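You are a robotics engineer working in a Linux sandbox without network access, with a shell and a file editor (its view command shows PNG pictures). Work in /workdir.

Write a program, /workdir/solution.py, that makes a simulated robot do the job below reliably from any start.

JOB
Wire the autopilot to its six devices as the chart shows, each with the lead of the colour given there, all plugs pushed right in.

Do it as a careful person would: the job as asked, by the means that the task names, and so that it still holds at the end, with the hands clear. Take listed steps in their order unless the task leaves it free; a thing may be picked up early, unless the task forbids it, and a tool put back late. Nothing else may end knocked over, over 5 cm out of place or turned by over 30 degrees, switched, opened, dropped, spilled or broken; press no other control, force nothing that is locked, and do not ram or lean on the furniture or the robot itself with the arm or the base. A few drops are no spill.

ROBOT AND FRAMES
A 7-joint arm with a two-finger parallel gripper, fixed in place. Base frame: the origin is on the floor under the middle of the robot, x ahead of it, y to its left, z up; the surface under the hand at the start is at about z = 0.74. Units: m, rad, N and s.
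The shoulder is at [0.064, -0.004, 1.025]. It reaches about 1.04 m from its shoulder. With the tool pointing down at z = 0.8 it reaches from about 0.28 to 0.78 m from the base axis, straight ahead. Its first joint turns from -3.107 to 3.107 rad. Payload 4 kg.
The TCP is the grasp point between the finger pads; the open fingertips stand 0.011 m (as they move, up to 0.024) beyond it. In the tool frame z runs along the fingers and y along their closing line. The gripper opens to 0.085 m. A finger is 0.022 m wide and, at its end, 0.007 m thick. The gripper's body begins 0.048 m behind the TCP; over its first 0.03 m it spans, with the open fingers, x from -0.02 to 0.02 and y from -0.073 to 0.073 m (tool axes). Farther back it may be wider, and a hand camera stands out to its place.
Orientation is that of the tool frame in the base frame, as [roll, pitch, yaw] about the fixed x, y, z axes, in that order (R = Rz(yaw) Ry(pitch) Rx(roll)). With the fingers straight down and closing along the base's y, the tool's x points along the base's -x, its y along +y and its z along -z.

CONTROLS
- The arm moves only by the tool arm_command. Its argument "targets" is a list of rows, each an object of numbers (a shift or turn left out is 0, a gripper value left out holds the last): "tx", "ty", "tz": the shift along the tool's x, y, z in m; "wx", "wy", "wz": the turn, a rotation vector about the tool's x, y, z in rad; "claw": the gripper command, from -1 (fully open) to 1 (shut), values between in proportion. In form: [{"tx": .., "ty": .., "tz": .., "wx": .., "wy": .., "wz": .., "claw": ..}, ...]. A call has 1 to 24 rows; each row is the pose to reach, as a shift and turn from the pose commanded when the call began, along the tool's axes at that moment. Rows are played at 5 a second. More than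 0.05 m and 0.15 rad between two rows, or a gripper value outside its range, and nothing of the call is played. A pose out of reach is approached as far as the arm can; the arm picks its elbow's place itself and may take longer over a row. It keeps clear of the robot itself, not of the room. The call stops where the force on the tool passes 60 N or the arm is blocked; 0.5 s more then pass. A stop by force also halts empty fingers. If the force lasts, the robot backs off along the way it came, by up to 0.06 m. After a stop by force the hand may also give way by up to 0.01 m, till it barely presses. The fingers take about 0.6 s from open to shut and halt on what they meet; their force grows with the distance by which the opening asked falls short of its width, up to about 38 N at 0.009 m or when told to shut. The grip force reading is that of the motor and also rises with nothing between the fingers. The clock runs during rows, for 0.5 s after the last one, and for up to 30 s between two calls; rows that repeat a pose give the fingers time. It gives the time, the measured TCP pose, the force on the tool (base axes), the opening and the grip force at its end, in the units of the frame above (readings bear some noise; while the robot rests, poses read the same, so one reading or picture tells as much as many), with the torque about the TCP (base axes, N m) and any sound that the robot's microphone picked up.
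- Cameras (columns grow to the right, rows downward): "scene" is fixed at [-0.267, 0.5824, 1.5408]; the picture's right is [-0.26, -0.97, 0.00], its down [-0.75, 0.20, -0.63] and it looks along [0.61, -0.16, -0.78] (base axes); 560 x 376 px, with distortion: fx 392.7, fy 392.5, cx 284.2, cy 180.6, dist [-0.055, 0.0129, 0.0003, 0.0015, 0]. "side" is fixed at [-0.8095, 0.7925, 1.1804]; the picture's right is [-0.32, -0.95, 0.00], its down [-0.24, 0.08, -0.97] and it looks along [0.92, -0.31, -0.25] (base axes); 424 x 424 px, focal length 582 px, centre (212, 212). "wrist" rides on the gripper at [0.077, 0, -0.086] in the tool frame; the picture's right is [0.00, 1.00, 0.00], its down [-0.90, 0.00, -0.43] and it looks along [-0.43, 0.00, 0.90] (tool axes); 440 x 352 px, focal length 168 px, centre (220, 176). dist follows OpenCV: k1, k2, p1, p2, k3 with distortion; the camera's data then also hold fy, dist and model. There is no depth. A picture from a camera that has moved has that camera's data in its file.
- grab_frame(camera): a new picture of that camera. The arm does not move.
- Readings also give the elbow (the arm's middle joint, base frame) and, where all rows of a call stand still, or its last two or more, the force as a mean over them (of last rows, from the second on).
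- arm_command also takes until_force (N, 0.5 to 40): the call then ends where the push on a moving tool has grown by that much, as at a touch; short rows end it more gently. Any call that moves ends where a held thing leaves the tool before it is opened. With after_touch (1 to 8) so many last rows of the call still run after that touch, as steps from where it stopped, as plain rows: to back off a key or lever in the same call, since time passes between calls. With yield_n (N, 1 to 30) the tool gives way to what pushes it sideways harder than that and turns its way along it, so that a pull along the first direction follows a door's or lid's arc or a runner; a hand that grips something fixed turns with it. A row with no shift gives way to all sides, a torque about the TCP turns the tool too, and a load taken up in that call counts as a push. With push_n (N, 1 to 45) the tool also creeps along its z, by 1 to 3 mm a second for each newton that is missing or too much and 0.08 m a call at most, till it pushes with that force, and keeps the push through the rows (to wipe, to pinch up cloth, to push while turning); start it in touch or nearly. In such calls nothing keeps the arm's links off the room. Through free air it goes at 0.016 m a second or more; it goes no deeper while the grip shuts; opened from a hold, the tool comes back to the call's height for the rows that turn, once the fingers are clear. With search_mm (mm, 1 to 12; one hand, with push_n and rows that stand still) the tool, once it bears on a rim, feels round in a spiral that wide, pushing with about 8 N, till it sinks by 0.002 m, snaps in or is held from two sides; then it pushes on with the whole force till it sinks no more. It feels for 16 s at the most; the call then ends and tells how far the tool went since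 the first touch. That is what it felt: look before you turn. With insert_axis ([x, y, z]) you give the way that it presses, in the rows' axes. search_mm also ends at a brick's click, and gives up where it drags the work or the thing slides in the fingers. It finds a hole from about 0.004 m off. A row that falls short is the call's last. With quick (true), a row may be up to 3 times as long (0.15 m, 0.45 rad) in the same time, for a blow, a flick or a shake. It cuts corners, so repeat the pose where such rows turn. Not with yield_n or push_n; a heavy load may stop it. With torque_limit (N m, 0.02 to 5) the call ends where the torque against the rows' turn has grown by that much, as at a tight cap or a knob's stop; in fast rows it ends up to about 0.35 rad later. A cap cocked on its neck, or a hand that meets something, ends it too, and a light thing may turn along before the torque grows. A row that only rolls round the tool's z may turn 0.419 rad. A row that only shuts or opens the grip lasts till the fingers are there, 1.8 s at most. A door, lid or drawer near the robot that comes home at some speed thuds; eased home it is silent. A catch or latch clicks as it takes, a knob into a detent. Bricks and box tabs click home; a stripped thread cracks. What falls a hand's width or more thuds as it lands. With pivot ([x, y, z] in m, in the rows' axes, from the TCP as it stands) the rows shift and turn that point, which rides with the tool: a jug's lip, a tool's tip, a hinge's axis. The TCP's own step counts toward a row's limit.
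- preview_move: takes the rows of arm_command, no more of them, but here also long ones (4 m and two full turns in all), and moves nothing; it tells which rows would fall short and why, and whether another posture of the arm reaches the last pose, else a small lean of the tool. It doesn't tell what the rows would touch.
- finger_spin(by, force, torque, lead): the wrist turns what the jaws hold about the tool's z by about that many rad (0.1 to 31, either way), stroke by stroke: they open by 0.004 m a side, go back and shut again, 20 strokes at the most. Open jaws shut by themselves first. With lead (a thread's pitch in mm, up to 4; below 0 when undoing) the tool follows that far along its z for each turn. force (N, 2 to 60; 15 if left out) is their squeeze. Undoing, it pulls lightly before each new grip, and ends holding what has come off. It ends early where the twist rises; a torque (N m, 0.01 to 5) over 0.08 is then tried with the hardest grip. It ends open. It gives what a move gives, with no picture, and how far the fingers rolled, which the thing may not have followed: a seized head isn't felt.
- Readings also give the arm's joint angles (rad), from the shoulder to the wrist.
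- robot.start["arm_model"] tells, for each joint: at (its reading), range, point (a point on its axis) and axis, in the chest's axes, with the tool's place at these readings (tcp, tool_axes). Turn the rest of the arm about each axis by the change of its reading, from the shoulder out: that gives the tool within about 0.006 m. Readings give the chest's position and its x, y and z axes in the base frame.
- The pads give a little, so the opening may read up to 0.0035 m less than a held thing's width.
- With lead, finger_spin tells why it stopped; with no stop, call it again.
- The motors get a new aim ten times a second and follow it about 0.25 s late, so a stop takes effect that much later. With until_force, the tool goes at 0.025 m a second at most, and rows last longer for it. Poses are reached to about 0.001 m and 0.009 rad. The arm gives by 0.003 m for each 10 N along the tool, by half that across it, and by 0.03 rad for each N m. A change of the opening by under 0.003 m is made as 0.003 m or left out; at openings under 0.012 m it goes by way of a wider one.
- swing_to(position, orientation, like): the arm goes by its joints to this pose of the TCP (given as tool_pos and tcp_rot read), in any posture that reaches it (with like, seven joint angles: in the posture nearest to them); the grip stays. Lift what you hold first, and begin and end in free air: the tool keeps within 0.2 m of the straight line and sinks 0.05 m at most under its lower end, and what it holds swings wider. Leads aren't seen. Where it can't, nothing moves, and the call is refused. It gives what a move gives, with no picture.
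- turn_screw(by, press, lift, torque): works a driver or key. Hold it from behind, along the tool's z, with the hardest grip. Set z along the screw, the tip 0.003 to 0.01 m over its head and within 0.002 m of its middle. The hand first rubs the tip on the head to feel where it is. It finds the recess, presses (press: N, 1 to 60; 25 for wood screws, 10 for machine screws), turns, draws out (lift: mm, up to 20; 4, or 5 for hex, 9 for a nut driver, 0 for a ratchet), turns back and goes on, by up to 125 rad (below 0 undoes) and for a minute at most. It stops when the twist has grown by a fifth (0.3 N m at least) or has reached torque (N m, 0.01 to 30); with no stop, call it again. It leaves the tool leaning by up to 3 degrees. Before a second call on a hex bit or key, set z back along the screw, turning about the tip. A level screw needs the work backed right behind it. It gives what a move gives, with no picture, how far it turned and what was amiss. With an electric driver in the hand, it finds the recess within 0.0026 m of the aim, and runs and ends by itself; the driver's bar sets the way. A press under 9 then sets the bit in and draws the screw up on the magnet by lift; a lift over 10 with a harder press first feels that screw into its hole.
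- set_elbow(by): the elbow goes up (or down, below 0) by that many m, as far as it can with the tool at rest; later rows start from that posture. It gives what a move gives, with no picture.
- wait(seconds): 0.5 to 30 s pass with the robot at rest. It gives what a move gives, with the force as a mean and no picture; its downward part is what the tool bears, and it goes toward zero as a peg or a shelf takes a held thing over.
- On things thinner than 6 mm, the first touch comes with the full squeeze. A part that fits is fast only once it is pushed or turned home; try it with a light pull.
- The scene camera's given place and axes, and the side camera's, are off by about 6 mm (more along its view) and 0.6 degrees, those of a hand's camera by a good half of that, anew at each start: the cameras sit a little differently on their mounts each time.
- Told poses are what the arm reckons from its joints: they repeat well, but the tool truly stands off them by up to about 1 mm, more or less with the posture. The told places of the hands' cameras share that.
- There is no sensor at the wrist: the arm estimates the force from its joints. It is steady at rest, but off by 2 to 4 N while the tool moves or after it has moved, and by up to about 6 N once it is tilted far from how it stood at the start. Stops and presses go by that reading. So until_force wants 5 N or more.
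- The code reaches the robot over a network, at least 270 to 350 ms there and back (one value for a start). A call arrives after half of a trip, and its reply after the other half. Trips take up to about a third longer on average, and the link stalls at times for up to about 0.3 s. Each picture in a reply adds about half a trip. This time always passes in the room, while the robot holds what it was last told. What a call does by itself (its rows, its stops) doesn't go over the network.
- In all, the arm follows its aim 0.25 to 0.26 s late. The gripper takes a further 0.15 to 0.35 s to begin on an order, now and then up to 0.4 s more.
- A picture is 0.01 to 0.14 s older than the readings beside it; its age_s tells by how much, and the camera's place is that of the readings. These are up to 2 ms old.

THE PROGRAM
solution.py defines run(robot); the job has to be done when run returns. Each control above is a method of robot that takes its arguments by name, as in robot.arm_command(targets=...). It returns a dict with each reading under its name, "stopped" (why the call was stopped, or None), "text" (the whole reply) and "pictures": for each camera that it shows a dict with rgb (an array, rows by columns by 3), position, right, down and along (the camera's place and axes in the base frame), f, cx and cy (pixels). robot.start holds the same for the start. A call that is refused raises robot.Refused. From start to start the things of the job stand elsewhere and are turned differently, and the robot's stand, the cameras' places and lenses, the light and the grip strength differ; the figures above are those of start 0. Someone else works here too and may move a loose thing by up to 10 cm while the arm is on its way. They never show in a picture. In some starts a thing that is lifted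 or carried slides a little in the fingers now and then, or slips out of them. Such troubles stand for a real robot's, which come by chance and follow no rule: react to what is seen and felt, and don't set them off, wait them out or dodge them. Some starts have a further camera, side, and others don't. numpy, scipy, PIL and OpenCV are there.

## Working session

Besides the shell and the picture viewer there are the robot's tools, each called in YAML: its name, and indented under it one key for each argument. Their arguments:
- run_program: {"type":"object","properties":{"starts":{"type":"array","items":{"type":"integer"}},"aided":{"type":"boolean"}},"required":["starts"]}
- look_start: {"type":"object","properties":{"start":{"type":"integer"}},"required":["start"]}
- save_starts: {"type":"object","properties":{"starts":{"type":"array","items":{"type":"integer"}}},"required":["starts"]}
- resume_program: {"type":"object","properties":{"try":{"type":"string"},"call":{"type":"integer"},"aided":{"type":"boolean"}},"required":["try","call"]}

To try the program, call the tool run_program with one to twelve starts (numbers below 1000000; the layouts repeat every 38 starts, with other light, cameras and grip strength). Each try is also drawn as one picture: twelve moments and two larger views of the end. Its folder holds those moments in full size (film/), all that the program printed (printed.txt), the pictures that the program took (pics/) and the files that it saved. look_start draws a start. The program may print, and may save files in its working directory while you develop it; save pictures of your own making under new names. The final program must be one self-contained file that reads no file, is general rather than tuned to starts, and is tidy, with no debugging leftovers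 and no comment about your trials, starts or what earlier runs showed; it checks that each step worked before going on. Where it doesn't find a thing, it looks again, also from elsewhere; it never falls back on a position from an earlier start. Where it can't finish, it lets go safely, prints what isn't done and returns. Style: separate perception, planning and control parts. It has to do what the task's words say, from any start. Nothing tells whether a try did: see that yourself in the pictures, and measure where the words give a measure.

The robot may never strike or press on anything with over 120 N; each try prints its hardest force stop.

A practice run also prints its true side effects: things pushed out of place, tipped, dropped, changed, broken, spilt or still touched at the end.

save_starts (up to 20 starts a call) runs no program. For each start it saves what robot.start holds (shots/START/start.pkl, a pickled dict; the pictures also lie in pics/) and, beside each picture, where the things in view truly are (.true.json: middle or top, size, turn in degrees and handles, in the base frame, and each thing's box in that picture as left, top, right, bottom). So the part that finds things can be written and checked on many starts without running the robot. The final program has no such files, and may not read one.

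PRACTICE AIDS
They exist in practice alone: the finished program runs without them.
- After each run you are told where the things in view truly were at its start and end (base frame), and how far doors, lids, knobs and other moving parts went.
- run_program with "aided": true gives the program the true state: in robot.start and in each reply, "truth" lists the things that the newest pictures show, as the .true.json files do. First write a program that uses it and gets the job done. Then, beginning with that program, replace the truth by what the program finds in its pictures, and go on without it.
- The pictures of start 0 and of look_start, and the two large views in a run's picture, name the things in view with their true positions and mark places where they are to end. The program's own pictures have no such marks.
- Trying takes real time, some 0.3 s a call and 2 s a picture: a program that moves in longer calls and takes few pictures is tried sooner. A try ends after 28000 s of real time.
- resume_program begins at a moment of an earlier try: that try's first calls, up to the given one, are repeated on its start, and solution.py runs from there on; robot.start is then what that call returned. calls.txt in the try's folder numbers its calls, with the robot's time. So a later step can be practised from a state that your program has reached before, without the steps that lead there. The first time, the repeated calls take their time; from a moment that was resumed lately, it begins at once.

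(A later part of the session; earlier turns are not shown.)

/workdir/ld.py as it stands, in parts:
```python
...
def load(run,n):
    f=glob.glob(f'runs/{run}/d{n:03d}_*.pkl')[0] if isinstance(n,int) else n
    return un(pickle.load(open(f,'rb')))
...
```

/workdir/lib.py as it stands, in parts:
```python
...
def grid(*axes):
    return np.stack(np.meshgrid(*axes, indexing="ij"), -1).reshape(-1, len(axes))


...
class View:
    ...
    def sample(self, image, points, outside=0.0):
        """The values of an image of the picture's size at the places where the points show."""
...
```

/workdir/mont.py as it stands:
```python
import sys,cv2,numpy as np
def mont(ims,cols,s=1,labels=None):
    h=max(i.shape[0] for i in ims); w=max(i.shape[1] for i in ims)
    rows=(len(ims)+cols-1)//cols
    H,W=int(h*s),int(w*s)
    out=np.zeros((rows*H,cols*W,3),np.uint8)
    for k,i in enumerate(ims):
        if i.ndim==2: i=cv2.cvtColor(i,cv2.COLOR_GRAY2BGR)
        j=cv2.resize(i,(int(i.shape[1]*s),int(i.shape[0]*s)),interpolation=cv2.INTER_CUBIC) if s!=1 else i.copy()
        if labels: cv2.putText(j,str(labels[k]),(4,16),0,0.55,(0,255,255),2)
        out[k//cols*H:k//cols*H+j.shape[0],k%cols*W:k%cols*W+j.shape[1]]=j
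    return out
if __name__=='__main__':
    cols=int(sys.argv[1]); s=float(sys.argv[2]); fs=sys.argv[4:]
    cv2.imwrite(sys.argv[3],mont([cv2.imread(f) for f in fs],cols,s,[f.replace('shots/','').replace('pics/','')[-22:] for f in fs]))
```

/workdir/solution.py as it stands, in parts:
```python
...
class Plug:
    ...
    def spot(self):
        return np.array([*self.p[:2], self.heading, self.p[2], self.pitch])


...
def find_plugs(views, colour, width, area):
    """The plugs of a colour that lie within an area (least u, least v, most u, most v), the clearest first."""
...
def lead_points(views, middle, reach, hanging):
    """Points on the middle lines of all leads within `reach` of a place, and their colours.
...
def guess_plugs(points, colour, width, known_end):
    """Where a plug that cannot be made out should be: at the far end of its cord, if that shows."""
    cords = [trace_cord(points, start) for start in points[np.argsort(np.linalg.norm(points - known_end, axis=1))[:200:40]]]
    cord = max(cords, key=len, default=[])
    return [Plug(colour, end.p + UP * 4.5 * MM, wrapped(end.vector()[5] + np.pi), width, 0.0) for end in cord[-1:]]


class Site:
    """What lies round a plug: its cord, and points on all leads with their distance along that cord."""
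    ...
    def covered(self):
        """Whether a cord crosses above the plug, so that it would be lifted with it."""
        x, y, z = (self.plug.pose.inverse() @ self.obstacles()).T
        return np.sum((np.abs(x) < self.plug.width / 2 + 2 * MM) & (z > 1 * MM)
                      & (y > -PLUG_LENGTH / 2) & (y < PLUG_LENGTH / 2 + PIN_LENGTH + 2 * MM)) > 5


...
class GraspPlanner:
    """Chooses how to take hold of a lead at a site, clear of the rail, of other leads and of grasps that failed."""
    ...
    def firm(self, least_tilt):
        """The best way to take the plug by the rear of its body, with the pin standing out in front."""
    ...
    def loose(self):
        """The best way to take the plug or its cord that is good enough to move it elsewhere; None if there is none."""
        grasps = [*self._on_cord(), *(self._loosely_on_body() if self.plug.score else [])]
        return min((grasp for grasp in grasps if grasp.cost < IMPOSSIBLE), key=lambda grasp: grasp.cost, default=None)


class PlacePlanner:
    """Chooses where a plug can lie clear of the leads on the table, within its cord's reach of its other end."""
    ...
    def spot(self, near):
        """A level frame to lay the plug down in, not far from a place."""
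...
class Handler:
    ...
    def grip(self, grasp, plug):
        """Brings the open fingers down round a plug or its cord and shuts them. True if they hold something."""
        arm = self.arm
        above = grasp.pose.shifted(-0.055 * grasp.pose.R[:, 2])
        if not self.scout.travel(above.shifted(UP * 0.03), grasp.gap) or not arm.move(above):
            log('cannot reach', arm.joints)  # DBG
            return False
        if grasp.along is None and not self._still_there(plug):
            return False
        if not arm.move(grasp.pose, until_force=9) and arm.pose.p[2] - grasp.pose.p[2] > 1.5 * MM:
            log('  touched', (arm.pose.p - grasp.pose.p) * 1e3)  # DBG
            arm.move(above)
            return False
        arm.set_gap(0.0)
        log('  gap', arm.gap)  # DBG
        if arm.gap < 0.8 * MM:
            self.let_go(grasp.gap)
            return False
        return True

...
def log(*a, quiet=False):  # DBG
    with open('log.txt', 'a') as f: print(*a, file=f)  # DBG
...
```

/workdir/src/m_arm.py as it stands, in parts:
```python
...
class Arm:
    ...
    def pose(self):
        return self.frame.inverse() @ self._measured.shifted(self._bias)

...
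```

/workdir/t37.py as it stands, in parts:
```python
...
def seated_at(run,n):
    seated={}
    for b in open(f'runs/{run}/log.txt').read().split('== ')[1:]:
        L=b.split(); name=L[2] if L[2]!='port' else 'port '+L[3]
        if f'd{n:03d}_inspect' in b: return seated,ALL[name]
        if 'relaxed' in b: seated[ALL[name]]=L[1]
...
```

View /workdir/v/a.png

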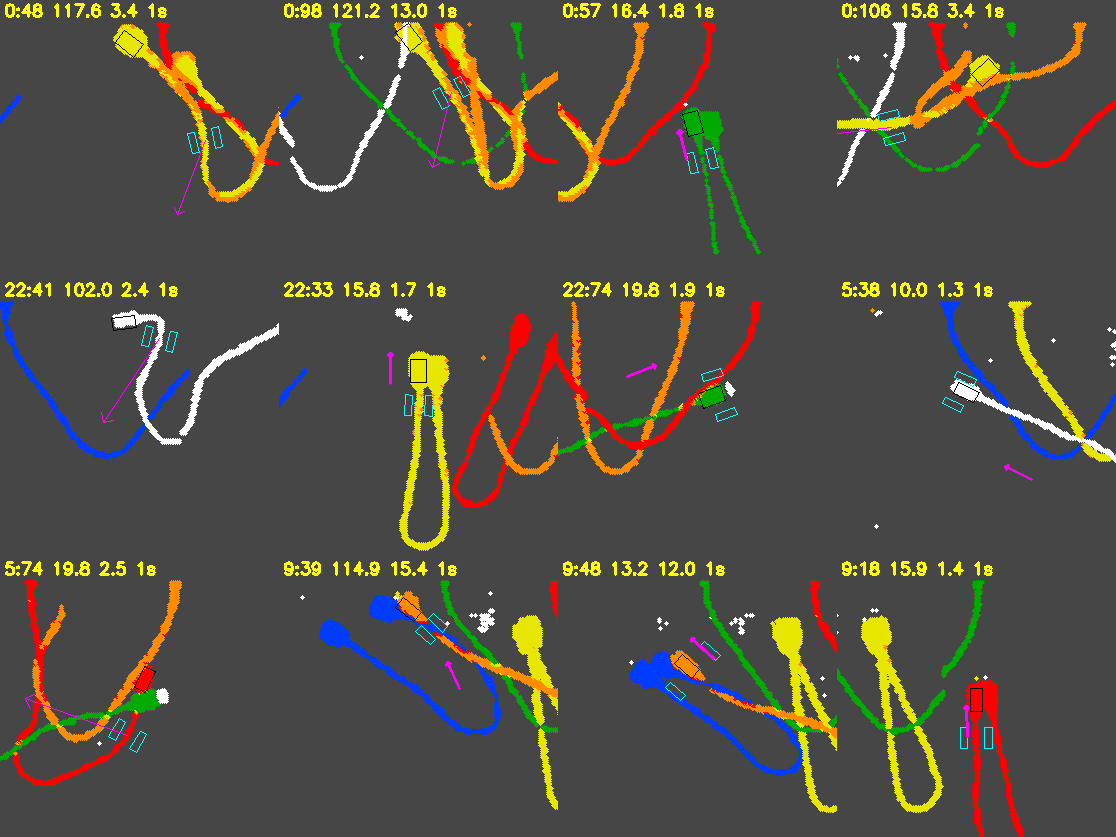

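```bash
cd /workdir; cat > t38.py <<'E'
from ld import *
views,plug=load('015_start0',48)
pts,col=lead_points(views,[-.1,-.6],0.02,[]); print(pts.shape,col.shape)
s=Site(plug,pts,col); print(s.cord,s.covered()); g=GraspPlanner(s,{},[]); print(g.firm(.1).cost,g.loose())
pp=PlacePlanner(s,(pts,col),plug.p,[]); print(pp.spot(plug.p).p)
print(guess_plugs(pts,'red',.013,np.zeros(3)), find_plugs(views,'blue',.017,(.3,-.1,.35,-.05)))
E
python3 t38.py; python3 -m pyflakes solution.py 2>&1 | head
cat > lg.py <<'E'
import sys,re,glob
# usage: lg.py RUN|NNN [all] [t0 t1]
runs=[sys.argv[1]] if '_' in sys.argv[1] else [r[5:] for r in sorted(glob.glob(f'runs/{sys.argv[1]}_*'))]
mode=sys.argv[2] if len(sys.argv)>2 else ''
lo=float(sys.argv[3]) if len(sys.argv)>3 else 0
hi=float(sys.argv[4]) if len(sys.argv)>4 else 1e9
def nums(l): return [float(x) for x in re.findall(r'-?\d+\.?\d*(?:e-?\d+)?',l)]
def v(x,d=0): return ','.join(f'{a:.{d}f}' for a in x)
for run in runs:
    t=open(f'runs/{run}/log.txt').read(); B=t.split('== ')[1:]; codes=''
    rows=[]
    for b in B:
        L=b.splitlines(); ok='relaxed' in b; h=L[0].split(); d=re.search(r'd(\d+)_inspect',b)
        name=h[3] if h[2]=='port' else h[2][:3]
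        out=[f"{h[0]} {h[1]}>{name}"+(f' #{int(d.group(1))}' if d else '')]
        code='.' if ok else 'I' if '   push' in b else 'C' if 'carried' in b else 't' if 'touched' in b else 'a' if '  to [' in b else 'p' if '  pull' in b else 'e' if '  gap 0.0\n' in b else 'g' if '  gap' in b else 'r' if 'cannot reach' in b else 'm' if 'again' in b else 'x'
        codes+=h[1][0].upper()*(not ok and not codes.endswith(tuple('ICtapegrmx')))*0+code
        for l in L[1:]:
            s=l.strip(); n=nums(s); T=s[s.index('TRUE'):] if 'TRUE' in s else ''
            if T: k=nums(T); T=f' true({v(k[:3])} T{k[3]:.0f} y{k[4]:.0f})'
            if s.startswith('inspect'): out.append(f'at {v(n[:3])} h{n[3]:.1f} p{n[4]*57.3:.0f} s{n[5]:.2f}'+T)
            elif s.startswith('grasp'): out.append(f'firm {n[-1]:.1f}')
            elif s.startswith('aside'): out.append('aside '+(f'cord{n[3]*1e3:.0f}' if 'None' not in s else f'body{n[1]:.0f}')+f' c{n[-1]:.1f}')
            elif s.startswith('again'):
                if code=='m': out.append(f'again {v(n[:2])} s{n[-1]}')
            elif s.startswith('gap'): out.append(f'gap{n[0]*1e3:.1f}')
            elif s.startswith('to ['): out.append(f'to {v(n[:2])} h{n[2]:.1f}')
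            elif s.startswith('pull'): out.append(f'pull {v(n[:2])}')
            elif s.startswith('push'): out.append(f'{n[2]:.1f}/{-n[5]:.0f}N')
            elif s.startswith('before'): out.append('before'+T)
            elif s.startswith('carried'):
                if 'False' in s or code=='C': out.append(f'carried {s.split()[1]} gap{n[-1]*1e3:.1f}')
            elif s.startswith('stop'): out.append('FORCE' if 'force' in s or 'push' in s or 'touch' in s else 'STOP:'+s[5:45])
            elif s.startswith('touched'): out.append(f'touched {n[2]:.0f}')
            elif s.startswith('~'): out.append(s[10:].replace("']",'').replace(' False',''))
            elif s.startswith(('!','under','cannot','posture','lag')): out.append(s[:30])
            elif 'follow' in s: out.append('follow')
        special=any(o.startswith(('!','pop','thud')) for o in out)
        if lo<=float(h[0][:-1])<=hi and (mode=='all' or (mode=='f' and (not ok or special)) or (mode not in('','all','f') and (code in mode or (special and '!' in mode)))): rows.append(' '.join(out)+(' OK' if ok else ''))
    print(run,codes,B[-1].split()[0] if B else '',open(f'runs/{run}/printed.txt').read().strip()[-90:].replace('\n',' '))
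    for r in rows: print('  ',r)
E
```

```text
(0, 3) (0,)
[] False
102.0 None
[ 0.02 -0.08  0.01]
[] []
python3.13: No module named pyflakes
```

run_program:
  starts: [0,9,22,5,4,17,31,12]
  aided: true

```text
start 0: the program ran to its end; ended at 1112 s after 579 calls; force stops 0; side effects: none; picture: runs/016_start0/film.png
truly, at the start (base frame, m): blue lead middle [0.16, 0.445, 0.744]; blue plug middle [0.201, 0.554, 0.746], turned -9.0 degrees; blue plug middle [0.159, 0.559, 0.746], turned -9.0 degrees; yellow lead middle [0.244, 0.422, 0.743]; yellow plug middle [0.359, 0.419, 0.746], turned -79.0 degrees; yellow plug middle [0.353, 0.46, 0.746], turned -81.0 degrees; white lead middle [-0.003, 0.528, 0.742]; white plug middle [0.103, 0.574, 0.746], turned -56.0 degrees; white plug middle [0.079, 0.609, 0.746], turned -56.0 degrees; green lead middle [0.42, 0.144, 0.744]; green plug middle [0.488, 0.237, 0.746], turned -42.0 degrees; green plug middle [0.497, 0.221, 0.746], turned -40.0 degrees; orange lead middle [0.209, 0.389, 0.744]; orange plug middle [0.233, 0.499, 0.747], turned -26.0 degrees; orange plug middle [0.277, 0.487, 0.747], turned -23.0 degrees; red lead middle [0.387, 0.193, 0.742]
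truly, at the end (base frame, m): blue lead middle [0.167, 0.556, 0.756]; blue plug middle [0.308, 0.556, 0.776], turned -46.0 degrees; blue plug middle [0.171, 0.694, 0.776], turned -44.0 degrees; yellow lead middle [0.218, 0.508, 0.761]; yellow plug middle [0.357, 0.508, 0.777], turned -45.0 degrees; yellow plug middle [0.217, 0.649, 0.776], turned -46.0 degrees; white lead middle [0.24, 0.48, 0.756]; white plug middle [0.381, 0.485, 0.776], turned -47.0 degrees; white plug middle [0.263, 0.603, 0.776], turned -45.0 degrees; green lead middle [0.333, 0.392, 0.758]; green plug middle [0.333, 0.532, 0.776], turned -44.0 degrees; green plug middle [0.475, 0.39, 0.776], turned -46.0 degrees; orange lead middle [0.381, 0.357, 0.765]; orange plug middle [0.429, 0.436, 0.776], turned -45.0 degrees; orange plug middle [0.52, 0.345, 0.776], turned -48.0 degrees; red lead middle [0.409, 0.329, 0.756]
attempts 23

start 9: the program ran to its end; ended at 41 s after 61 calls; force stops 0; side effects: none; picture: runs/016_start9/film.png
truly, at the start (base frame, m): blue lead middle [0.152, 0.52, 0.743]; blue plug middle [0.233, 0.606, 0.746], turned -38.0 degrees; blue plug middle [0.194, 0.624, 0.746], turned -32.0 degrees; yellow lead middle [0.303, 0.327, 0.742]; yellow plug middle [0.382, 0.411, 0.746], turned -33.0 degrees; yellow plug middle [0.346, 0.433, 0.746], turned -33.0 degrees; white lead middle [0.012, 0.658, 0.741]; white plug middle [0.128, 0.659, 0.746], turned -79.0 degrees; white plug middle [0.12, 0.7, 0.746], turned -79.0 degrees; green lead middle [0.475, 0.171, 0.742]; green plug middle [0.538, 0.268, 0.746], turned -44.0 degrees; green plug middle [0.568, 0.239, 0.746], turned -44.0 degrees; orange lead middle [0.182, 0.493, 0.743]; orange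 plug middle [0.277, 0.557, 0.746], turned -64.0 degrees; orange plug middle [0.295, 0.521, 0.746], turned -68.0 degrees; red lead middle [0.32, 0.216, 0.742]
truly, at the end (base frame, m): blue lead middle [0.152, 0.52, 0.743]; blue plug middle [0.233, 0.606, 0.746], turned -38.0 degrees; blue plug middle [0.194, 0.624, 0.746], turned -32.0 degrees; yellow lead middle [0.303, 0.327, 0.742]; yellow plug middle [0.382, 0.411, 0.746], turned -33.0 degrees; yellow plug middle [0.346, 0.433, 0.746], turned -33.0 degrees; white lead middle [0.012, 0.658, 0.741]; white plug middle [0.128, 0.659, 0.746], turned -79.0 degrees; white plug middle [0.12, 0.7, 0.746], turned -79.0 degrees; green lead middle [0.475, 0.171, 0.742]; green plug middle [0.538, 0.268, 0.746], turned -44.0 degrees; green plug middle [0.568, 0.239, 0.746], turned -44.0 degrees; orange lead middle [0.182, 0.493, 0.743]; orange plug middle [0.277, 0.557, 0.746], turned -64.0 degrees; orange plug middle [0.295, 0.521, 0.746], turned -68.0 degrees; red lead middle [0.32, 0.216, 0.742]
Not done: the arm cannot take its work posture. Still without a plug: GPS, RECEIVER, BUZZER, RADIO, AIRSPEED, POWER, port A, port B, port C, port D, port E, port F.

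start 22: the program ran to its end; ended at 1323 s after 688 calls; force stops 0; side effects: none; picture: runs/016_start22/film.png
truly, at the start (base frame, m): blue lead middle [0.213, 0.505, 0.742]; blue plug middle [0.309, 0.568, 0.746], turned -46.0 degrees; blue plug middle [0.279, 0.599, 0.746], turned -46.0 degrees; yellow lead middle [0.367, 0.379, 0.742]; yellow plug middle [0.457, 0.452, 0.746], turned -38.0 degrees; yellow plug middle [0.424, 0.478, 0.746], turned -37.0 degrees; white lead middle [0.264, 0.624, 0.742]; white plug middle [0.363, 0.62, 0.746], turned -23.0 degrees; white plug middle [0.324, 0.636, 0.746], turned -23.0 degrees; green lead middle [0.589, 0.148, 0.742]; green plug middle [0.59, 0.263, 0.746], turned -11.0 degrees; green plug middle [0.631, 0.255, 0.746], turned -11.0 degrees; orange lead middle [0.394, 0.425, 0.743]; orange plug middle [0.45, 0.526, 0.746], turned -40.0 degrees; orange plug middle [0.483, 0.499, 0.746], turned -40.0 degrees; red lead middle [0.457, 0.353, 0.742]
truly, at the end (base frame, m): blue lead middle [0.276, 0.589, 0.757]; blue plug middle [0.415, 0.592, 0.776], turned -46.0 degrees; blue plug middle [0.277, 0.729, 0.776], turned -44.0 degrees; yellow lead middle [0.322, 0.543, 0.757]; yellow plug middle [0.463, 0.544, 0.776], turned -46.0 degrees; yellow plug middle [0.323, 0.683, 0.776], turned -43.0 degrees; white lead middle [0.343, 0.523, 0.76]; white plug middle [0.487, 0.52, 0.776], turned -45.0 degrees; white plug middle [0.369, 0.638, 0.776], turned -45.0 degrees; green lead middle [0.44, 0.426, 0.758]; green plug middle [0.439, 0.568, 0.776], turned -44.0 degrees; green plug middle [0.581, 0.426, 0.776], turned -46.0 degrees; orange lead middle [0.504, 0.35, 0.757]; orange plug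 middle [0.535, 0.472, 0.776], turned -45.0 degrees; orange plug middle [0.627, 0.38, 0.776], turned -46.0 degrees; red lead middle [0.52, 0.358, 0.764]
attempts 27

start 5: the program ran to its end; ended at 900 s after 467 calls; force stops 0; side effects: none; picture: runs/016_start5/film.png
truly, at the start (base frame, m): blue lead middle [0.375, 0.19, 0.742]; blue plug middle [0.468, 0.124, 0.746], turned -115.0 degrees; blue plug middle [0.486, 0.162, 0.746], turned -115.0 degrees; yellow lead middle [0.374, -0.038, 0.742]; yellow plug middle [0.481, -0.081, 0.746], turned -101.0 degrees; yellow plug middle [0.489, -0.039, 0.746], turned -101.0 degrees; white lead middle [0.382, 0.351, 0.742]; white plug middle [0.473, 0.28, 0.746], turned -117.0 degrees; white plug middle [0.492, 0.317, 0.746], turned -117.0 degrees; green lead middle [0.383, -0.324, 0.742]; green plug middle [0.483, -0.268, 0.746], turned -71.0 degrees; green plug middle [0.496, -0.308, 0.746], turned -71.0 degrees; orange lead middle [0.43, 0.062, 0.742]; orange plug middle [0.543, 0.082, 0.746], turned -90.0 degrees; orange plug middle [0.543, 0.04, 0.746], turned -90.0 degrees; red lead middle [0.367, -0.124, 0.742]
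truly, at the end (base frame, m): blue lead middle [0.462, 0.172, 0.757]; blue plug middle [0.562, 0.075, 0.776], turned -91.0 degrees; blue plug middle [0.562, 0.27, 0.776], turned -89.0 degrees; yellow lead middle [0.462, 0.106, 0.758]; yellow plug middle [0.562, 0.007, 0.776], turned -91.0 degrees; yellow plug middle [0.562, 0.205, 0.776], turned -90.0 degrees; white lead middle [0.456, 0.057, 0.759]; white plug middle [0.562, -0.027, 0.776], turned -90.0 degrees; white plug middle [0.562, 0.14, 0.775], turned -90.0 degrees; green lead middle [0.463, -0.068, 0.759]; green plug middle [0.562, 0.041, 0.776], turned -88.0 degrees; green plug middle [0.562, -0.16, 0.776], turned -91.0 degrees; orange lead middle [0.454, -0.163, 0.757]; orange plug middle [0.562, -0.095, 0.776], turned -90.0 degrees; orange plug middle [0.562, -0.225, 0.776], turned -91.0 degrees; red lead middle [0.466, -0.176, 0.763]
attempts 17

start 4: the program ran to its end; ended at 1337 s after 685 calls; force stops 0; side effects: none; picture: runs/016_start4/film.png
truly, at the start (base frame, m): blue lead middle [0.216, 0.497, 0.743]; blue plug middle [0.288, 0.587, 0.746], turned -31.0 degrees; blue plug middle [0.251, 0.607, 0.746], turned -28.0 degrees; yellow lead middle [0.347, 0.409, 0.743]; yellow plug middle [0.43, 0.454, 0.746], turned -83.0 degrees; yellow plug middle [0.425, 0.496, 0.746], turned -83.0 degrees; white lead middle [0.114, 0.557, 0.742]; white plug middle [0.207, 0.625, 0.746], turned -43.0 degrees; white plug middle [0.177, 0.654, 0.746], turned -43.0 degrees; green lead middle [0.549, 0.181, 0.742]; green plug middle [0.558, 0.295, 0.746], turned -15.0 degrees; green plug middle [0.599, 0.284, 0.746], turned -16.0 degrees; orange lead middle [0.228, 0.427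, 0.743]; orange plug middle [0.328, 0.486, 0.746], turned -67.0 degrees; orange plug middle [0.341, 0.446, 0.746], turned -71.0 degrees; red lead middle [0.298, 0.331, 0.743]
truly, at the end (base frame, m): blue lead middle [0.275, 0.571, 0.773]; blue plug middle [0.31, 0.494, 0.75], turned 4.0 degrees; blue plug middle [0.206, 0.729, 0.776], turned -44.0 degrees; yellow lead middle [0.321, 0.555, 0.763]; yellow plug middle [0.252, 0.683, 0.776], turned -43.0 degrees; yellow plug middle [0.43, 0.493, 0.747], turned -81.0 degrees; white lead middle [0.279, 0.51, 0.764]; white plug middle [0.415, 0.52, 0.776], turned -48.0 degrees; white plug middle [0.298, 0.637, 0.776], turned -44.0 degrees; green lead middle [0.549, 0.181, 0.742]; green plug middle [0.558, 0.295, 0.746], turned -15.0 degrees; green plug middle [0.599, 0.284, 0.746], turned -16.0 degrees; orange lead middle [0.427, 0.427, 0.78]; orange plug middle [0.556, 0.38, 0.776], turned -48.0 degrees; orange plug middle [0.464, 0.472, 0.776], turned -45.0 degrees; red lead middle [0.457, 0.425, 0.774]
Not done: too many attempts failed. Still without a plug: BUZZER, RADIO, port A, port B, port C, port E.

start 17: the program ran to its end; ended at 1278 s after 657 calls; force stops 0; side effects: none; picture: runs/016_start17/film.png
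truly, at the start (base frame, m): blue lead middle [0.395, -0.315, 0.742]; blue plug middle [0.488, -0.382, 0.746], turned -117.0 degrees; blue plug middle [0.505, -0.344, 0.746], turned -121.0 degrees; yellow lead middle [0.322, -0.496, 0.742]; yellow plug middle [0.412, -0.567, 0.746], turned -118.0 degrees; yellow plug middle [0.432, -0.53, 0.746], turned -118.0 degrees; white lead middle [0.521, -0.264, 0.742]; white plug middle [0.615, -0.333, 0.746], turned -116.0 degrees; white plug middle [0.633, -0.295, 0.746], turned -116.0 degrees; green lead middle [0.072, -0.575, 0.743]; green plug middle [0.189, -0.58, 0.746], turned -102.0 degrees; green plug middle [0.175, -0.62, 0.747], turned -103.0 degrees; orange lead middle [0.45, -0.365, 0.743]; orange plug middle [0.554, -0.425, 0.746], turned -131.0 degrees; orange plug middle [0.517, -0.451, 0.746], turned -123.0 degrees; red lead middle [0.187, -0.626, 0.742]
truly, at the end (base frame, m): blue lead middle [0.507, -0.383, 0.759]; blue plug middle [0.521, -0.485, 0.776], turned -136.0 degrees; blue plug middle [0.659, -0.348, 0.776], turned -133.0 degrees; yellow lead middle [0.472, -0.411, 0.758]; yellow plug middle [0.473, -0.533, 0.776], turned -136.0 degrees; yellow plug middle [0.612, -0.394, 0.776], turned -132.0 degrees; white lead middle [0.449, -0.418, 0.759]; white plug middle [0.449, -0.558, 0.776], turned -135.0 degrees; white plug middle [0.567, -0.44, 0.776], turned -135.0 degrees; green lead middle [0.401, -0.54, 0.77]; green plug middle [0.496, -0.509, 0.776], turned -135.0 degrees; green plug middle [0.355, -0.652, 0.776], turned -136.0 degrees; orange lead middle [0.279, -0.578, 0.76]; orange plug middle [0.401, -0.606, 0.776], turned -135.0 degrees; orange plug middle [0.309, -0.698, 0.776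], turned -135.0 degrees; red lead middle [0.27, -0.603, 0.757]
attempts 26

start 31: the program ran to its end; ended at 1366 s after 721 calls; force stops 0; side effects: none; picture: runs/016_start31/film.png
truly, at the start (base frame, m): blue lead middle [0.421, 0.3, 0.742]; blue plug middle [0.526, 0.252, 0.746], turned -103.0 degrees; blue plug middle [0.535, 0.293, 0.746], turned -103.0 degrees; yellow lead middle [0.437, 0.0, 0.743]; yellow plug middle [0.539, 0.054, 0.746], turned -52.0 degrees; yellow plug middle [0.513, 0.087, 0.746], turned -52.0 degrees; white lead middle [0.434, 0.393, 0.742]; white plug middle [0.549, 0.394, 0.746], turned -79.0 degrees; white plug middle [0.542, 0.435, 0.746], turned -79.0 degrees; green lead middle [0.373, -0.115, 0.742]; green plug middle [0.483, -0.08, 0.746], turned -83.0 degrees; green plug middle [0.488, -0.121, 0.746], turned -83.0 degrees; orange lead middle [0.396, 0.231, 0.742]; orange plug middle [0.503, 0.187, 0.746], turned -124.0 degrees; orange plug middle [0.48, 0.152, 0.746], turned -124.0 degrees; red lead middle [0.424, -0.013, 0.744]
truly, at the end (base frame, m): blue lead middle [0.461, 0.322, 0.758]; blue plug middle [0.562, 0.225, 0.776], turned -91.0 degrees; blue plug middle [0.562, 0.42, 0.776], turned -89.0 degrees; yellow lead middle [0.412, 0.261, 0.75]; yellow plug middle [0.405, 0.131, 0.749], turned -82.0 degrees; yellow plug middle [0.561, 0.355, 0.776], turned -91.0 degrees; white lead middle [0.458, 0.21, 0.759]; white plug middle [0.562, 0.123, 0.776], turned -91.0 degrees; white plug middle [0.562, 0.29, 0.776], turned -90.0 degrees; green lead middle [0.38, 0.081, 0.754]; green plug middle [0.465, 0.145, 0.746], turned -101.0 degrees; green plug middle [0.503, 0.058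, 0.747], turned -55.0 degrees; orange lead middle [0.455, -0.008, 0.754]; orange plug middle [0.562, 0.055, 0.776], turned -90.0 degrees; orange plug middle [0.562, -0.075, 0.776], turned -91.0 degrees; red lead middle [0.468, -0.028, 0.76]
Not done: too many attempts failed. Still without a plug: port C.

start 12: the program ran to its end; ended at 1462 s after 808 calls; force stops 0; side effects: none; picture: runs/016_start12/film.png
truly, at the start (base frame, m): blue lead middle [0.429, 0.382, 0.743]; blue plug middle [0.517, 0.31, 0.746], turned -116.0 degrees; blue plug middle [0.539, 0.346, 0.746], turned -119.0 degrees; yellow lead middle [0.423, 0.123, 0.743]; yellow plug middle [0.498, 0.038, 0.746], turned -125.0 degrees; yellow plug middle [0.526, 0.07, 0.746], turned -125.0 degrees; white lead middle [0.354, 0.404, 0.743]; white plug middle [0.477, 0.424, 0.747], turned -64.0 degrees; white plug middle [0.43, 0.489, 0.746], turned -61.0 degrees; green lead middle [0.412, -0.136, 0.742]; green plug middle [0.521, -0.102, 0.746], turned -83.0 degrees; green plug middle [0.526, -0.144, 0.746], turned -84.0 degrees; orange lead middle [0.405, 0.178, 0.743]; orange plug middle [0.517, 0.199, 0.746], turned -87.0 degrees; orange plug middle [0.518, 0.157, 0.746], turned -93.0 degrees; red lead middle [0.434, -0.01, 0.742]
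truly, at the end (base frame, m): blue lead middle [0.464, 0.305, 0.756]; blue plug middle [0.562, 0.225, 0.776], turned -89.0 degrees; blue plug middle [0.561, 0.419, 0.776], turned -86.0 degrees; yellow lead middle [0.5, 0.204, 0.764]; yellow plug middle [0.561, 0.156, 0.775], turned -87.0 degrees; yellow plug middle [0.561, 0.354, 0.776], turned -86.0 degrees; white lead middle [0.472, 0.233, 0.766]; white plug middle [0.562, 0.123, 0.776], turned -91.0 degrees; white plug middle [0.562, 0.29, 0.776], turned -90.0 degrees; green lead middle [0.472, 0.062, 0.763]; green plug middle [0.562, 0.191, 0.776], turned -88.0 degrees; green plug middle [0.559, -0.012, 0.776], turned -82.0 degrees; orange lead middle [0.468, 0.0, 0.761]; orange plug middle [0.562, 0.055, 0.776], turned -90.0 degrees; orange plug middle [0.561, -0.075, 0.776], turned 92.0 degrees; red lead middle [0.468, -0.026, 0.757]
attempts 29
```

```bash
cd /workdir; python3 lg.py 016 '!' | cut -c1-330; grep -h "^final\|^wiring" runs/016*/log.txt | sort | uniq -c | cut -c1-260; cat runs/016_start9/log.txt | cut -c1-150
```

```text
016_start0 ......p.xxxp..a.a.papa. 1051s attempts 23
016_start12 ......aa.ppptaaa...p.ttpeppp. 1401s attempts 29
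016_start17 ...a...attap.p.p.a.paIa.p. 1210s attempts 26
016_start22 ....a.....a..pampaaaaaaaaI. 1263s attempts 27
016_start31 ...paaaa...pp...pa.eea.xxxxgIaa 1318s Not done: too many attempts failed. Still without a plug: port C.
016_start4 a.gaII.xxxaaa.p...pepaa.ax 1319s many attempts failed. Still without a plug: BUZZER, RADIO, port A, port B, port C, port E.
   886s white>BUZ #60 at -227,-84,6 h1.1 p-0 s0.71 true(0,2,0 T0 y1) firm 0.0 gap12.8 before true(-1,-0,1 T0 y0) 3.6/6N 5.5/13N  snap 9.4/28N ! unseated BUZZER 0.3568812728 OK
016_start5 ........aa.p.a... 838s attempts 17
   461s red>E #36 at 138,-93,6 h-0.4 p-0 s0.75 firm 19.3 aside body8 c1.8 gap12.7 to 138,-120 h0.0 under  pop ! unseated RADIO 0.03657261237
016_start9    RECEIVER, BUZZER, RADIO, AIRSPEED, POWER, port A, port B, port C, port D, port E, port F.
      1 final {'EED': (0.0, 0.85), 't F': (1.8, 0.89), 't A': (-0.9, 0.92), 'GPS': (-3.1, 0.87), 'VER': (-1.9, 0.86), 't C': (-0.2, 0.87), 't B': (0.2, 0.91), 'DIO': (1.3, 0.87), 'WER': (3.0, 0.81), 't E': (0.7, 0.91), 't D': (-1.1, 0.88), 'ZER': (-2.5, 0.91)}
      1 final {'GPS': (0.2, 0.79), 't A': (0.2, 0.91), 'VER': (1.0, 0.78), 't C': (0.5, 0.82), 'WER': (0.3, 0.83), 't E': (0.7, 0.91), 'EED': (-1.6, 0.88), 't D': (-0.9, 0.89), 'ZER': (0.8, 0.84), 't B': (1.0, 0.92), 'DIO': (-2.5, 0.71), 't F': (0.9, 0.88)}
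      1 final {'WER': (0.2, 0.77), 't E': (-0.0, 0.9), 'EED': (-0.8, 0.81), 't F': (-0.2, 0.89), 't A': (-0.7, 0.87), 'GPS': (-1.1, 0.85), 'VER': (-0.6, 0.91), 't D': (-1.5, 0.87), 'ZER': (-1.7, 0.85), 't B': (0.1, 0.91), 'DIO': (0.2, 0.83), 't C': (-0.0, 0.85
      1 final {'t A': (0.2, 0.89), 'GPS': (-1.2, 0.86), 'EED': (-1.3, 0.84), 't F': (0.0, 0.88), 'VER': (-0.2, 0.82), 't C': (0.2, 0.83), 't E': (0.5, 0.91), 'WER': (0.5, 0.78), 't B': (0.4, 0.89), 'DIO': (0.2, 0.83), 't D': (-1.6, 0.84), 'ZER': (-1.5, 0.85)}
      1 final {'t A': (0.7, 0.86), 'GPS': (0.7, 0.84), 'VER': (1.1, 0.79), 't C': (-0.1, 0.83), 'WER': (-1.2, 0.68), 't E': (0.4, 0.89), 'EED': (-2.7, 0.81), 't F': (0.7, 0.89), 't D': (-1.0, 0.84), 'ZER': (-1.0, 0.81), 'DIO': (-0.8, 0.72), 't B': (-0.7, 0.89)
      1 wiring {'blue': ['GPS', 'port A'], 'orange': ['port F', 'AIRSPEED'], 'yellow': ['RECEIVER', 'port C'], 'green': ['port B', 'RADIO'], 'red': ['port E', 'POWER'], 'white': ['BUZZER', 'port D']}
      1 wiring {'blue': ['GPS', 'port A'], 'orange': ['port F', 'AIRSPEED'], 'yellow': ['RECEIVER', 'port C'], 'red': ['port E', 'POWER'], 'green': ['port B', 'RADIO'], 'white': ['BUZZER', 'port D']}
      1 wiring {'blue': ['GPS', 'port A'], 'yellow': ['RECEIVER', 'port C'], 'orange': ['port F', 'AIRSPEED'], 'red': ['port E', 'POWER'], 'green': ['port B', 'RADIO'], 'white': ['BUZZER', 'port D']}
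      1 wiring {'orange': ['port F', 'AIRSPEED'], 'blue': ['GPS', 'port A'], 'yellow': ['RECEIVER', 'port C'], 'green': ['port B', 'RADIO'], 'red': ['port E', 'POWER'], 'white': ['BUZZER', 'port D']}
      1 wiring {'orange': ['port F', 'AIRSPEED'], 'red': ['port E', 'POWER'], 'blue': ['GPS', 'port A'], 'yellow': ['RECEIVER', 'port C'], 'green': ['port B', 'RADIO'], 'white': ['BUZZER', 'port D']}
      1 wiring {'orange': ['port F', 'AIRSPEED'], 'yellow': ['RECEIVER', 'port C'], 'blue': ['GPS', 'port A'], 'green': ['port B', 'RADIO'], 'red': ['port E', 'POWER'], 'white': ['BUZZER', 'port D']}
      1 wiring {'yellow': ['RECEIVER', 'port C'], 'blue': ['GPS', 'port A'], 'red': ['port E', 'POWER'], 'orange': ['port F', 'AIRSPEED'], 'green': ['port B', 'RADIO'], 'white': ['BUZZER', 'port D']}
      1 wiring {'yellow': ['RECEIVER', 'port C'], 'orange': ['port F', 'AIRSPEED'], 'blue': ['GPS', 'port A'], 'red': ['port E', 'POWER'], 'green': ['port B', 'RADIO'], 'white': ['BUZZER', 'port D']}
swung [ 1.73  0.36  0.8   1.4   1.48 -0.24  0.94] [ 1.67  0.34  0.7   1.4   1.51 -0.19  0.94]
swung [ 1.73  0.4   0.95  1.38  1.87 -0.65  0.79] [ 1.7   0.39  0.89  1.38  1.89 -0.62  0.79]
swung [ 1.75  0.43  1.07  1.37  2.12 -0.93  0.69] [ 1.72  0.41  1.01  1.36  2.15 -0.92  0.67]
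  lag [  71.88  -88.01 -126.03  -82.64   -5.92  -86.48] [ 2.    0.25  1.1   1.64  2.99 -0.64 -0.11]
  stop None [  71.95  -87.81 -126.09  -82.64   -5.92  -86.48] [ 2.    0.25  1.1   1.64  2.99 -0.64 -0.11]
      [d001_chart]
  lag [-58.51 -10.18  53.78   5.42   5.     3.65] [ 2.36  0.21  1.41  1.73  3.06 -0.64 -0.19]
  stop None [-58.39 -10.25  53.8    5.42   5.     3.65] [ 2.36  0.21  1.41  1.73  3.06 -0.64 -0.19]
wiring {'orange': ['port F', 'AIRSPEED'], 'red': ['port E', 'POWER'], 'blue': ['GPS', 'port A'], 'yellow': ['RECEIVER', 'port C'], 'green': ['port B',
```

```bash
cd /workdir; python3 lg.py 016_start31 f | cut -c1-250; python3 lg.py 016_start4 f | cut -c1-250; grep -c . runs/016_start31/log.txt; tail -12 runs/016_start31/log.txt | cut -c1-170
```

```text
016_start31 ...paaaa...pp...pa.eea.xxxxgIaa 1318s Not done: too many attempts failed. Still without a plug: port C.
   214s yellow>C #16 at 84,-24,6 h-0.7 p0 s0.64 true(-0,-0,-1 T0 y0) firm 121.1 aside cord105 c3.2 gap2.0 pull -130,-30
   254s yellow>C #18 at -57,-61,7 h-0.5 p0 s0.76 true(-0,-1,-1 T0 y0) firm 14.6 aside body16 c3.8 gap17.2 to -37,-110 h-0.5
   296s yellow>C #21 at -38,-110,6 h-0.6 p-0 s0.71 true(-0,-1,0 T0 y2) firm 14.2 aside body16 c2.0 gap17.2 to -58,-90 h-0.6 FORCE
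   338s yellow>C #24 at -55,-91,6 h-0.6 p0 s0.75 true(-1,-1,0 T-1 y1) firm 14.1 aside body16 c2.0 gap16.8 to -85,-80 h-0.6
   381s green>B #27 at 219,-93,6 h0.1 p-0 s0.78 true(0,1,-1 T0 y-1) firm 13.9 aside cord10 c1.3 gap2.3 to 169,-80 h0.0 under
   582s red>E #41 at -11,-41,8 h0.2 p-7 s0.80 true(-19,-16,-1 T-1 y36) firm 12.8 aside cord65 c2.7 gap2.3 pull 80,-20
   621s red>E #43 at 65,-62,9 h-0.1 p-11 s0.69 true(-19,-17,-1 T-11 y37) firm 13.7 aside cord60 c2.9 gap2.0 pull 120,-50
   807s white>D #57 at -253,-24,6 h0.2 p-0 s0.79 true(-1,0,-1 T0 y1) firm 105.4 aside cord175 c4.1 gap2.0 pull 0,0
   841s white>D #59 at -253,-24,6 h0.2 p-0 s0.80 true(-1,0,-1 T0 y1) firm 105.4 aside cord10 c2.3 gap2.7 to -213,-80 h0.2
   938s white>BUZ #65 at -267,-39,6 h1.0 p-0 s0.70 true(-0,4,-1 T0 y-0) firm 104.8 follow aside cord150 c3.7 gap0.0
   978s white>BUZ #68 at -267,-39,6 h1.0 p-0 s0.73 true(-0,1,-1 T0 y-0) firm 104.8 aside cord130 c4.0 gap0.0
   1009s white>BUZ #70 at -266,-40,6 h1.0 p-0 s0.73 true(-1,1,-1 T0 y0) firm 104.5 aside body-14 c5.8 gap12.9 to -216,-80 h1.0 under
   1105s yellow>C #77 at -213,-2,6 h2.7 p0 s0.00 true(0,1,29 T1 y-157) firm 202.0
   1124s yellow>C #79 at -213,-1,6 h2.8 p0 s0.00 true(-0,3,29 T1 y-158) firm 203.4
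   1143s yellow>C #81 at -214,-2,6 h2.7 p0 s0.00 true(-1,1,29 T1 y-157) firm 205.0
   1162s yellow>C #83 at -214,-2,6 h2.7 p0 s0.00 true(-0,1,29 T1 y-156) firm 205.9
   1182s yellow>C #85 at 4,-124,11 h0.8 p-0 s0.74 true(0,0,-1 T0 y-0) firm 2.5 gap18.3
   1213s yellow>C #88 at 4,-124,11 h0.9 p-0 s0.73 true(-0,1,-1 T0 y-0) firm 4.5 gap17.5 under before true(0,0,-3 T0 y-0) -0.2/12N -0.2/21N 0.8/32N FORCE
   1276s yellow>C #92 at 23,-100,6 h0.4 p-0 s0.73 true(-0,0,-1 T0 y-0) firm 15.7 aside body0 c2.4 gap17.2 to 23,-150 h0.4 under
   1318s yellow>C #95 at 21,-150,6 h0.2 p-0 s0.73 true(-0,-0,-1 T0 y-0) firm 17.9 aside body8 c1.0 gap16.8 to 1,-170 h0.2 under lag [-4.34 -0.72  0.05  2.1  - STOP:None [-4.24 -0.7   0.15  2.1  -7.91 -2.3 lag [ 2.33 -3.45  0.73  1.09   STOP:None [ 2.
016_start4 a.gaII.xxxaaa.p...pepaa.ax 1319s many attempts failed. Still without a plug: BUZZER, RADIO, port A, port B, port C, port E.
   53s yellow>REC #4 at 37,-22,8 h-0.6 p6 s0.80 true(-1,-0,-1 T0 y-1) firm 104.5 aside cord15 c1.3 gap2.3 to 127,-80 h0.0
   156s yellow>C #10 at 69,-90,13 h-1.4 p-0 s0.73 true(-3,-0,-2 T-10 y-83) firm 2.5 gap13.3
   190s yellow>C #13 at 68,-93,13 h-1.5 p-0 s0.72 true(-3,-0,-2 T-10 y-84) firm 4.5 aside body8 c0.7 gap13.3 to 48,-120 h-1.2 FORCE
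   234s yellow>C #16 at 50,-107,12 h-1.9 p-5 s0.76 true(-1,-1,-1 T-10 y-1) firm 2.5 gap17.7 before true(-1,-0,-2 T-5 y0) 1.0/9N 1.1/18N 1.4/29N 1.6/29N 1.6/28N FORCE
   301s yellow>C #20 at 18,-119,11 h-1.3 p-3 s0.81 true(-1,0,-2 T-11 y2) firm 3.2 gap17.1 before true(-1,2,-2 T-9 y-1) -0.7/13N -0.7/23N -0.3/29N
   421s red>E #28 at 320,8,6 h2.4 p0 s0.00 firm 202.0
   442s red>E #30 at 320,8,6 h2.4 p0 s0.00 firm 204.0
   463s red>E #32 at 319,7,6 h2.5 p0 s0.00 firm 205.2
   486s red>E #34 at -2,-94,6 h-2.3 p0 s0.00 firm 216.7 aside cord10 c5.0 gap0.9 to 18,-110 h-1.2 STOP:stopped in row 2: the held thing left th posture [ 0.92  0.73  0.11  1.
   536s blue>A #36 at -120,-56,6 h0.2 p-0 s0.67 true(-1,1,0 T0 y0) firm 15.5 aside cord10 c1.3 gap2.0 to -90,-100 h0.2 under
   580s orange>AIR #38 at -46,-84,6 h-0.2 p0 s0.67 true(-1,0,0 T0 y0) firm 16.6 aside cord20 c2.2 gap2.3 to -6,-140 h-0.2 under
   691s orange>F #45 at -37,-94,8 h1.2 p9 s0.72 true(1,4,-1 T0 y-1) firm 19.8 follow follow aside cord165 c4.2 gap1.2 pull 100,20
   886s white>BUZ #60 at -227,-84,6 h1.1 p-0 s0.71 true(0,2,0 T0 y1) firm 0.0 gap12.8 before true(-1,-0,1 T0 y0) 3.6/6N 5.5/13N  snap 9.4/28N ! unseated BUZZER 0.3568812728 OK
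   948s white>BUZ #65 at -138,-42,6 h0.2 p0 s0.00 firm 119.2 aside cord95 c3.6 gap2.3 pull 90,-50 FORCE
   995s white>BUZ #68 at -42,-175,6 h2.5 p0 s0.00 firm 100.0 aside cord0 c1.1 gap0.0
   1039s white>BUZ #71 at -135,-21,6 h0.1 p0 s0.00 firm 116.1 aside cord55 c3.9 gap2.3 pull -20,-100 FORCE
   1085s white>BUZ #74 at -45,-177,6 h2.5 p0 s0.00 firm 100.0 aside cord20 c1.7 gap2.9 to -35,-200 h1.2 FORCE
   1136s blue>GPS #77 at 12,-137,6 h1.4 p0 s0.69 true(-0,1,0 T0 y1) firm 15.2 aside cord5 c1.2 gap2.0 to 22,-160 h1.2
   1260s blue>A #85 at -3,-109,8 h2.7 p-9 s0.52 true(3,-1,4 T-5 y-180) firm 19.8 aside body8 c1.5 gap21.2 to -53,-110 h1.2 under
   1319s blue>A #89 lag [ 12.64 -60.22 -73.52  -5. STOP:None [ 12.74 -60.15 -73.46  -3.81  84.   at -314,3,6 h-2.6 p0 s0.00 firm 202.0 lag [24.56 -1.41 55.31 -5.   - STOP:None [24.62 -1.34 55.28 -5.   -7.   -0.0
459
  gap 0.0168
  to [   0.69 -170.  ] 0.24
  under
  lag [-4.34 -0.72  0.05  2.1  -7.91 -2.3 ] [ 0.94  0.59  0.86  2.17  2.39 -0.66  0.7 ]
  stop None [-4.24 -0.7   0.15  2.1  -7.91 -2.3 ] [ 0.94  0.59  0.86  2.17  2.39 -0.66  0.7 ]
  lag [ 2.33 -3.45  0.73  1.09  6.   -1.03] [ 0.97  0.64  0.86  2.08  2.4  -0.73  0.61]
  stop None [ 2.5  -3.3   0.73  1.09  6.   -1.03] [ 0.97  0.64  0.86  2.08  2.4  -0.73  0.61]
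  lag [-15.14  -3.75   5.9   -0.6  -39.14 -10.53] [ 1.1   0.49  1.01  2.05  2.57 -0.83  0.49]
  stop None [-11.29  -0.29   5.19  -9.84 -27.09 -13.67] [ 1.1   0.48  1.01  2.05  2.57 -0.84  0.49]
  ~ ['heard: pop, pop'] False
  lag [10.94  4.6  -5.24  4.6  32.9  17.17] [ 1.26  0.35  1.15  1.91  2.78 -1.1   0.27]
  stop None [10.63  4.62 -5.12  4.6  32.9  17.17] [ 1.26  0.35  1.15  1.91  2.78 -1.1   0.28]
```

```bash
cd /workdir; ls runs/016_start31/film | head -20; cat > t39.py <<'E'
from ld import *
# survey mosaics: run:n ...
def mosaic(views,S=1300,z=0.003,area=(-.36,-.26,.36,.02)):
    us=np.arange(area[0],area[2],1/S); vs=np.arange(area[3],area[1],-1/S); cells=grid(us,vs,[z])
    d=np.array([np.linalg.norm(cells-v.pose.p,axis=1)+v.sample(v.hidden.astype(np.float32),cells,1.) for v in views]); k=d.argmin(0)
    c=np.array([v.sample(v.rgb,cells) for v in views])[k,np.arange(len(cells))]
    return np.ascontiguousarray(np.uint8(np.clip(c/np.percentile(c,80)*.75,0,1).reshape(len(us),len(vs),3).transpose(1,0,2)[...,::-1]*255))
if __name__=='__main__':
    ims=[];lab=[]
    for a in sys.argv[1:]:
        run,n=a.split(':'); fs=sorted(glob.glob(f'runs/{run}/d*_survey.pkl')); f=[f for f in fs if int(f.split('/d')[-1][:3])<=int(n)][-1]
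        ims.append(mosaic(load(run,f),800)); lab.append(a[9:])
    cv2.imwrite('v/a.png',mont(ims,2,1,lab))
E
python3 t39.py 016_start31:70 016_start31:90 016_start31:999 016_start4:2 016_start4:30 016_start4:60 016_start4:999 016_start12:999 2>&1 | tail -3
```

```text
00_0s.png
01_47s.png
02_102s.png
03_148s.png
04_221s.png
05_310s.png
06_486s.png
07_668s.png
08_825s.png
09_969s.png
10_1201s.png
11_1366s.png
    run,n=a.split(':'); fs=sorted(glob.glob(f'runs/{run}/d*_survey.pkl')); f=[f for f in fs if int(f.split('/d')[-1][:3])<=int(n)][-1]
                                                                             ~~~~~~~~~~~~~~~~~~~~~~~~~~~~~~~~~~~~~~~~~~~~~~~~~~~~~^^^^
IndexError: list index out of range
```

```bash
cd /workdir; python3 t39.py 016_start31:76 016_start31:87 016_start31:94 016_start4:3 016_start4:27 016_start4:64 016_start4:999 016_start12:999 2>&1 | tail -3; grep -n "lag\|stop" runs/016_start31/log.txt | tail -3 | cut -c1-100; tail -22 runs/016_start31/calls.txt | tr '\n' ';'
```

```text
456:  stop None [-11.29  -0.29   5.19  -9.84 -27.09 -13.67] [ 1.1   0.48  1.01  2.05  2.57 -0.84  0.
458:  lag [10.94  4.6  -5.24  4.6  32.9  17.17] [ 1.26  0.35  1.15  1.91  2.78 -1.1   0.27]
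459:  stop None [10.63  4.62 -5.12  4.6  32.9  17.17] [ 1.26  0.35  1.15  1.91  2.78 -1.1   0.28]
700 1324.7 s grab_frame;701 1326.7 s arm_command;702 1327.0 s grab_frame;703 1330.3 s arm_command;704 1331.7 s arm_command;705 1332.0 s grab_frame;706 1335.6 s arm_command;707 1337.4 s arm_command;708 1339.6 s arm_command;709 1342.8 s arm_command;710 1344.3 s arm_command;711 1346.8 s arm_command;712 1348.2 s arm_command;713 1351.3 s arm_command;714 1352.8 s arm_command;715 1355.9 s arm_command;716 1357.4 s arm_command;717 1360.5 s arm_command;718 1361.8 s arm_command;719 1363.3 s arm_command;720 1364.7 s arm_command;721 1366.3 s arm_command;
```

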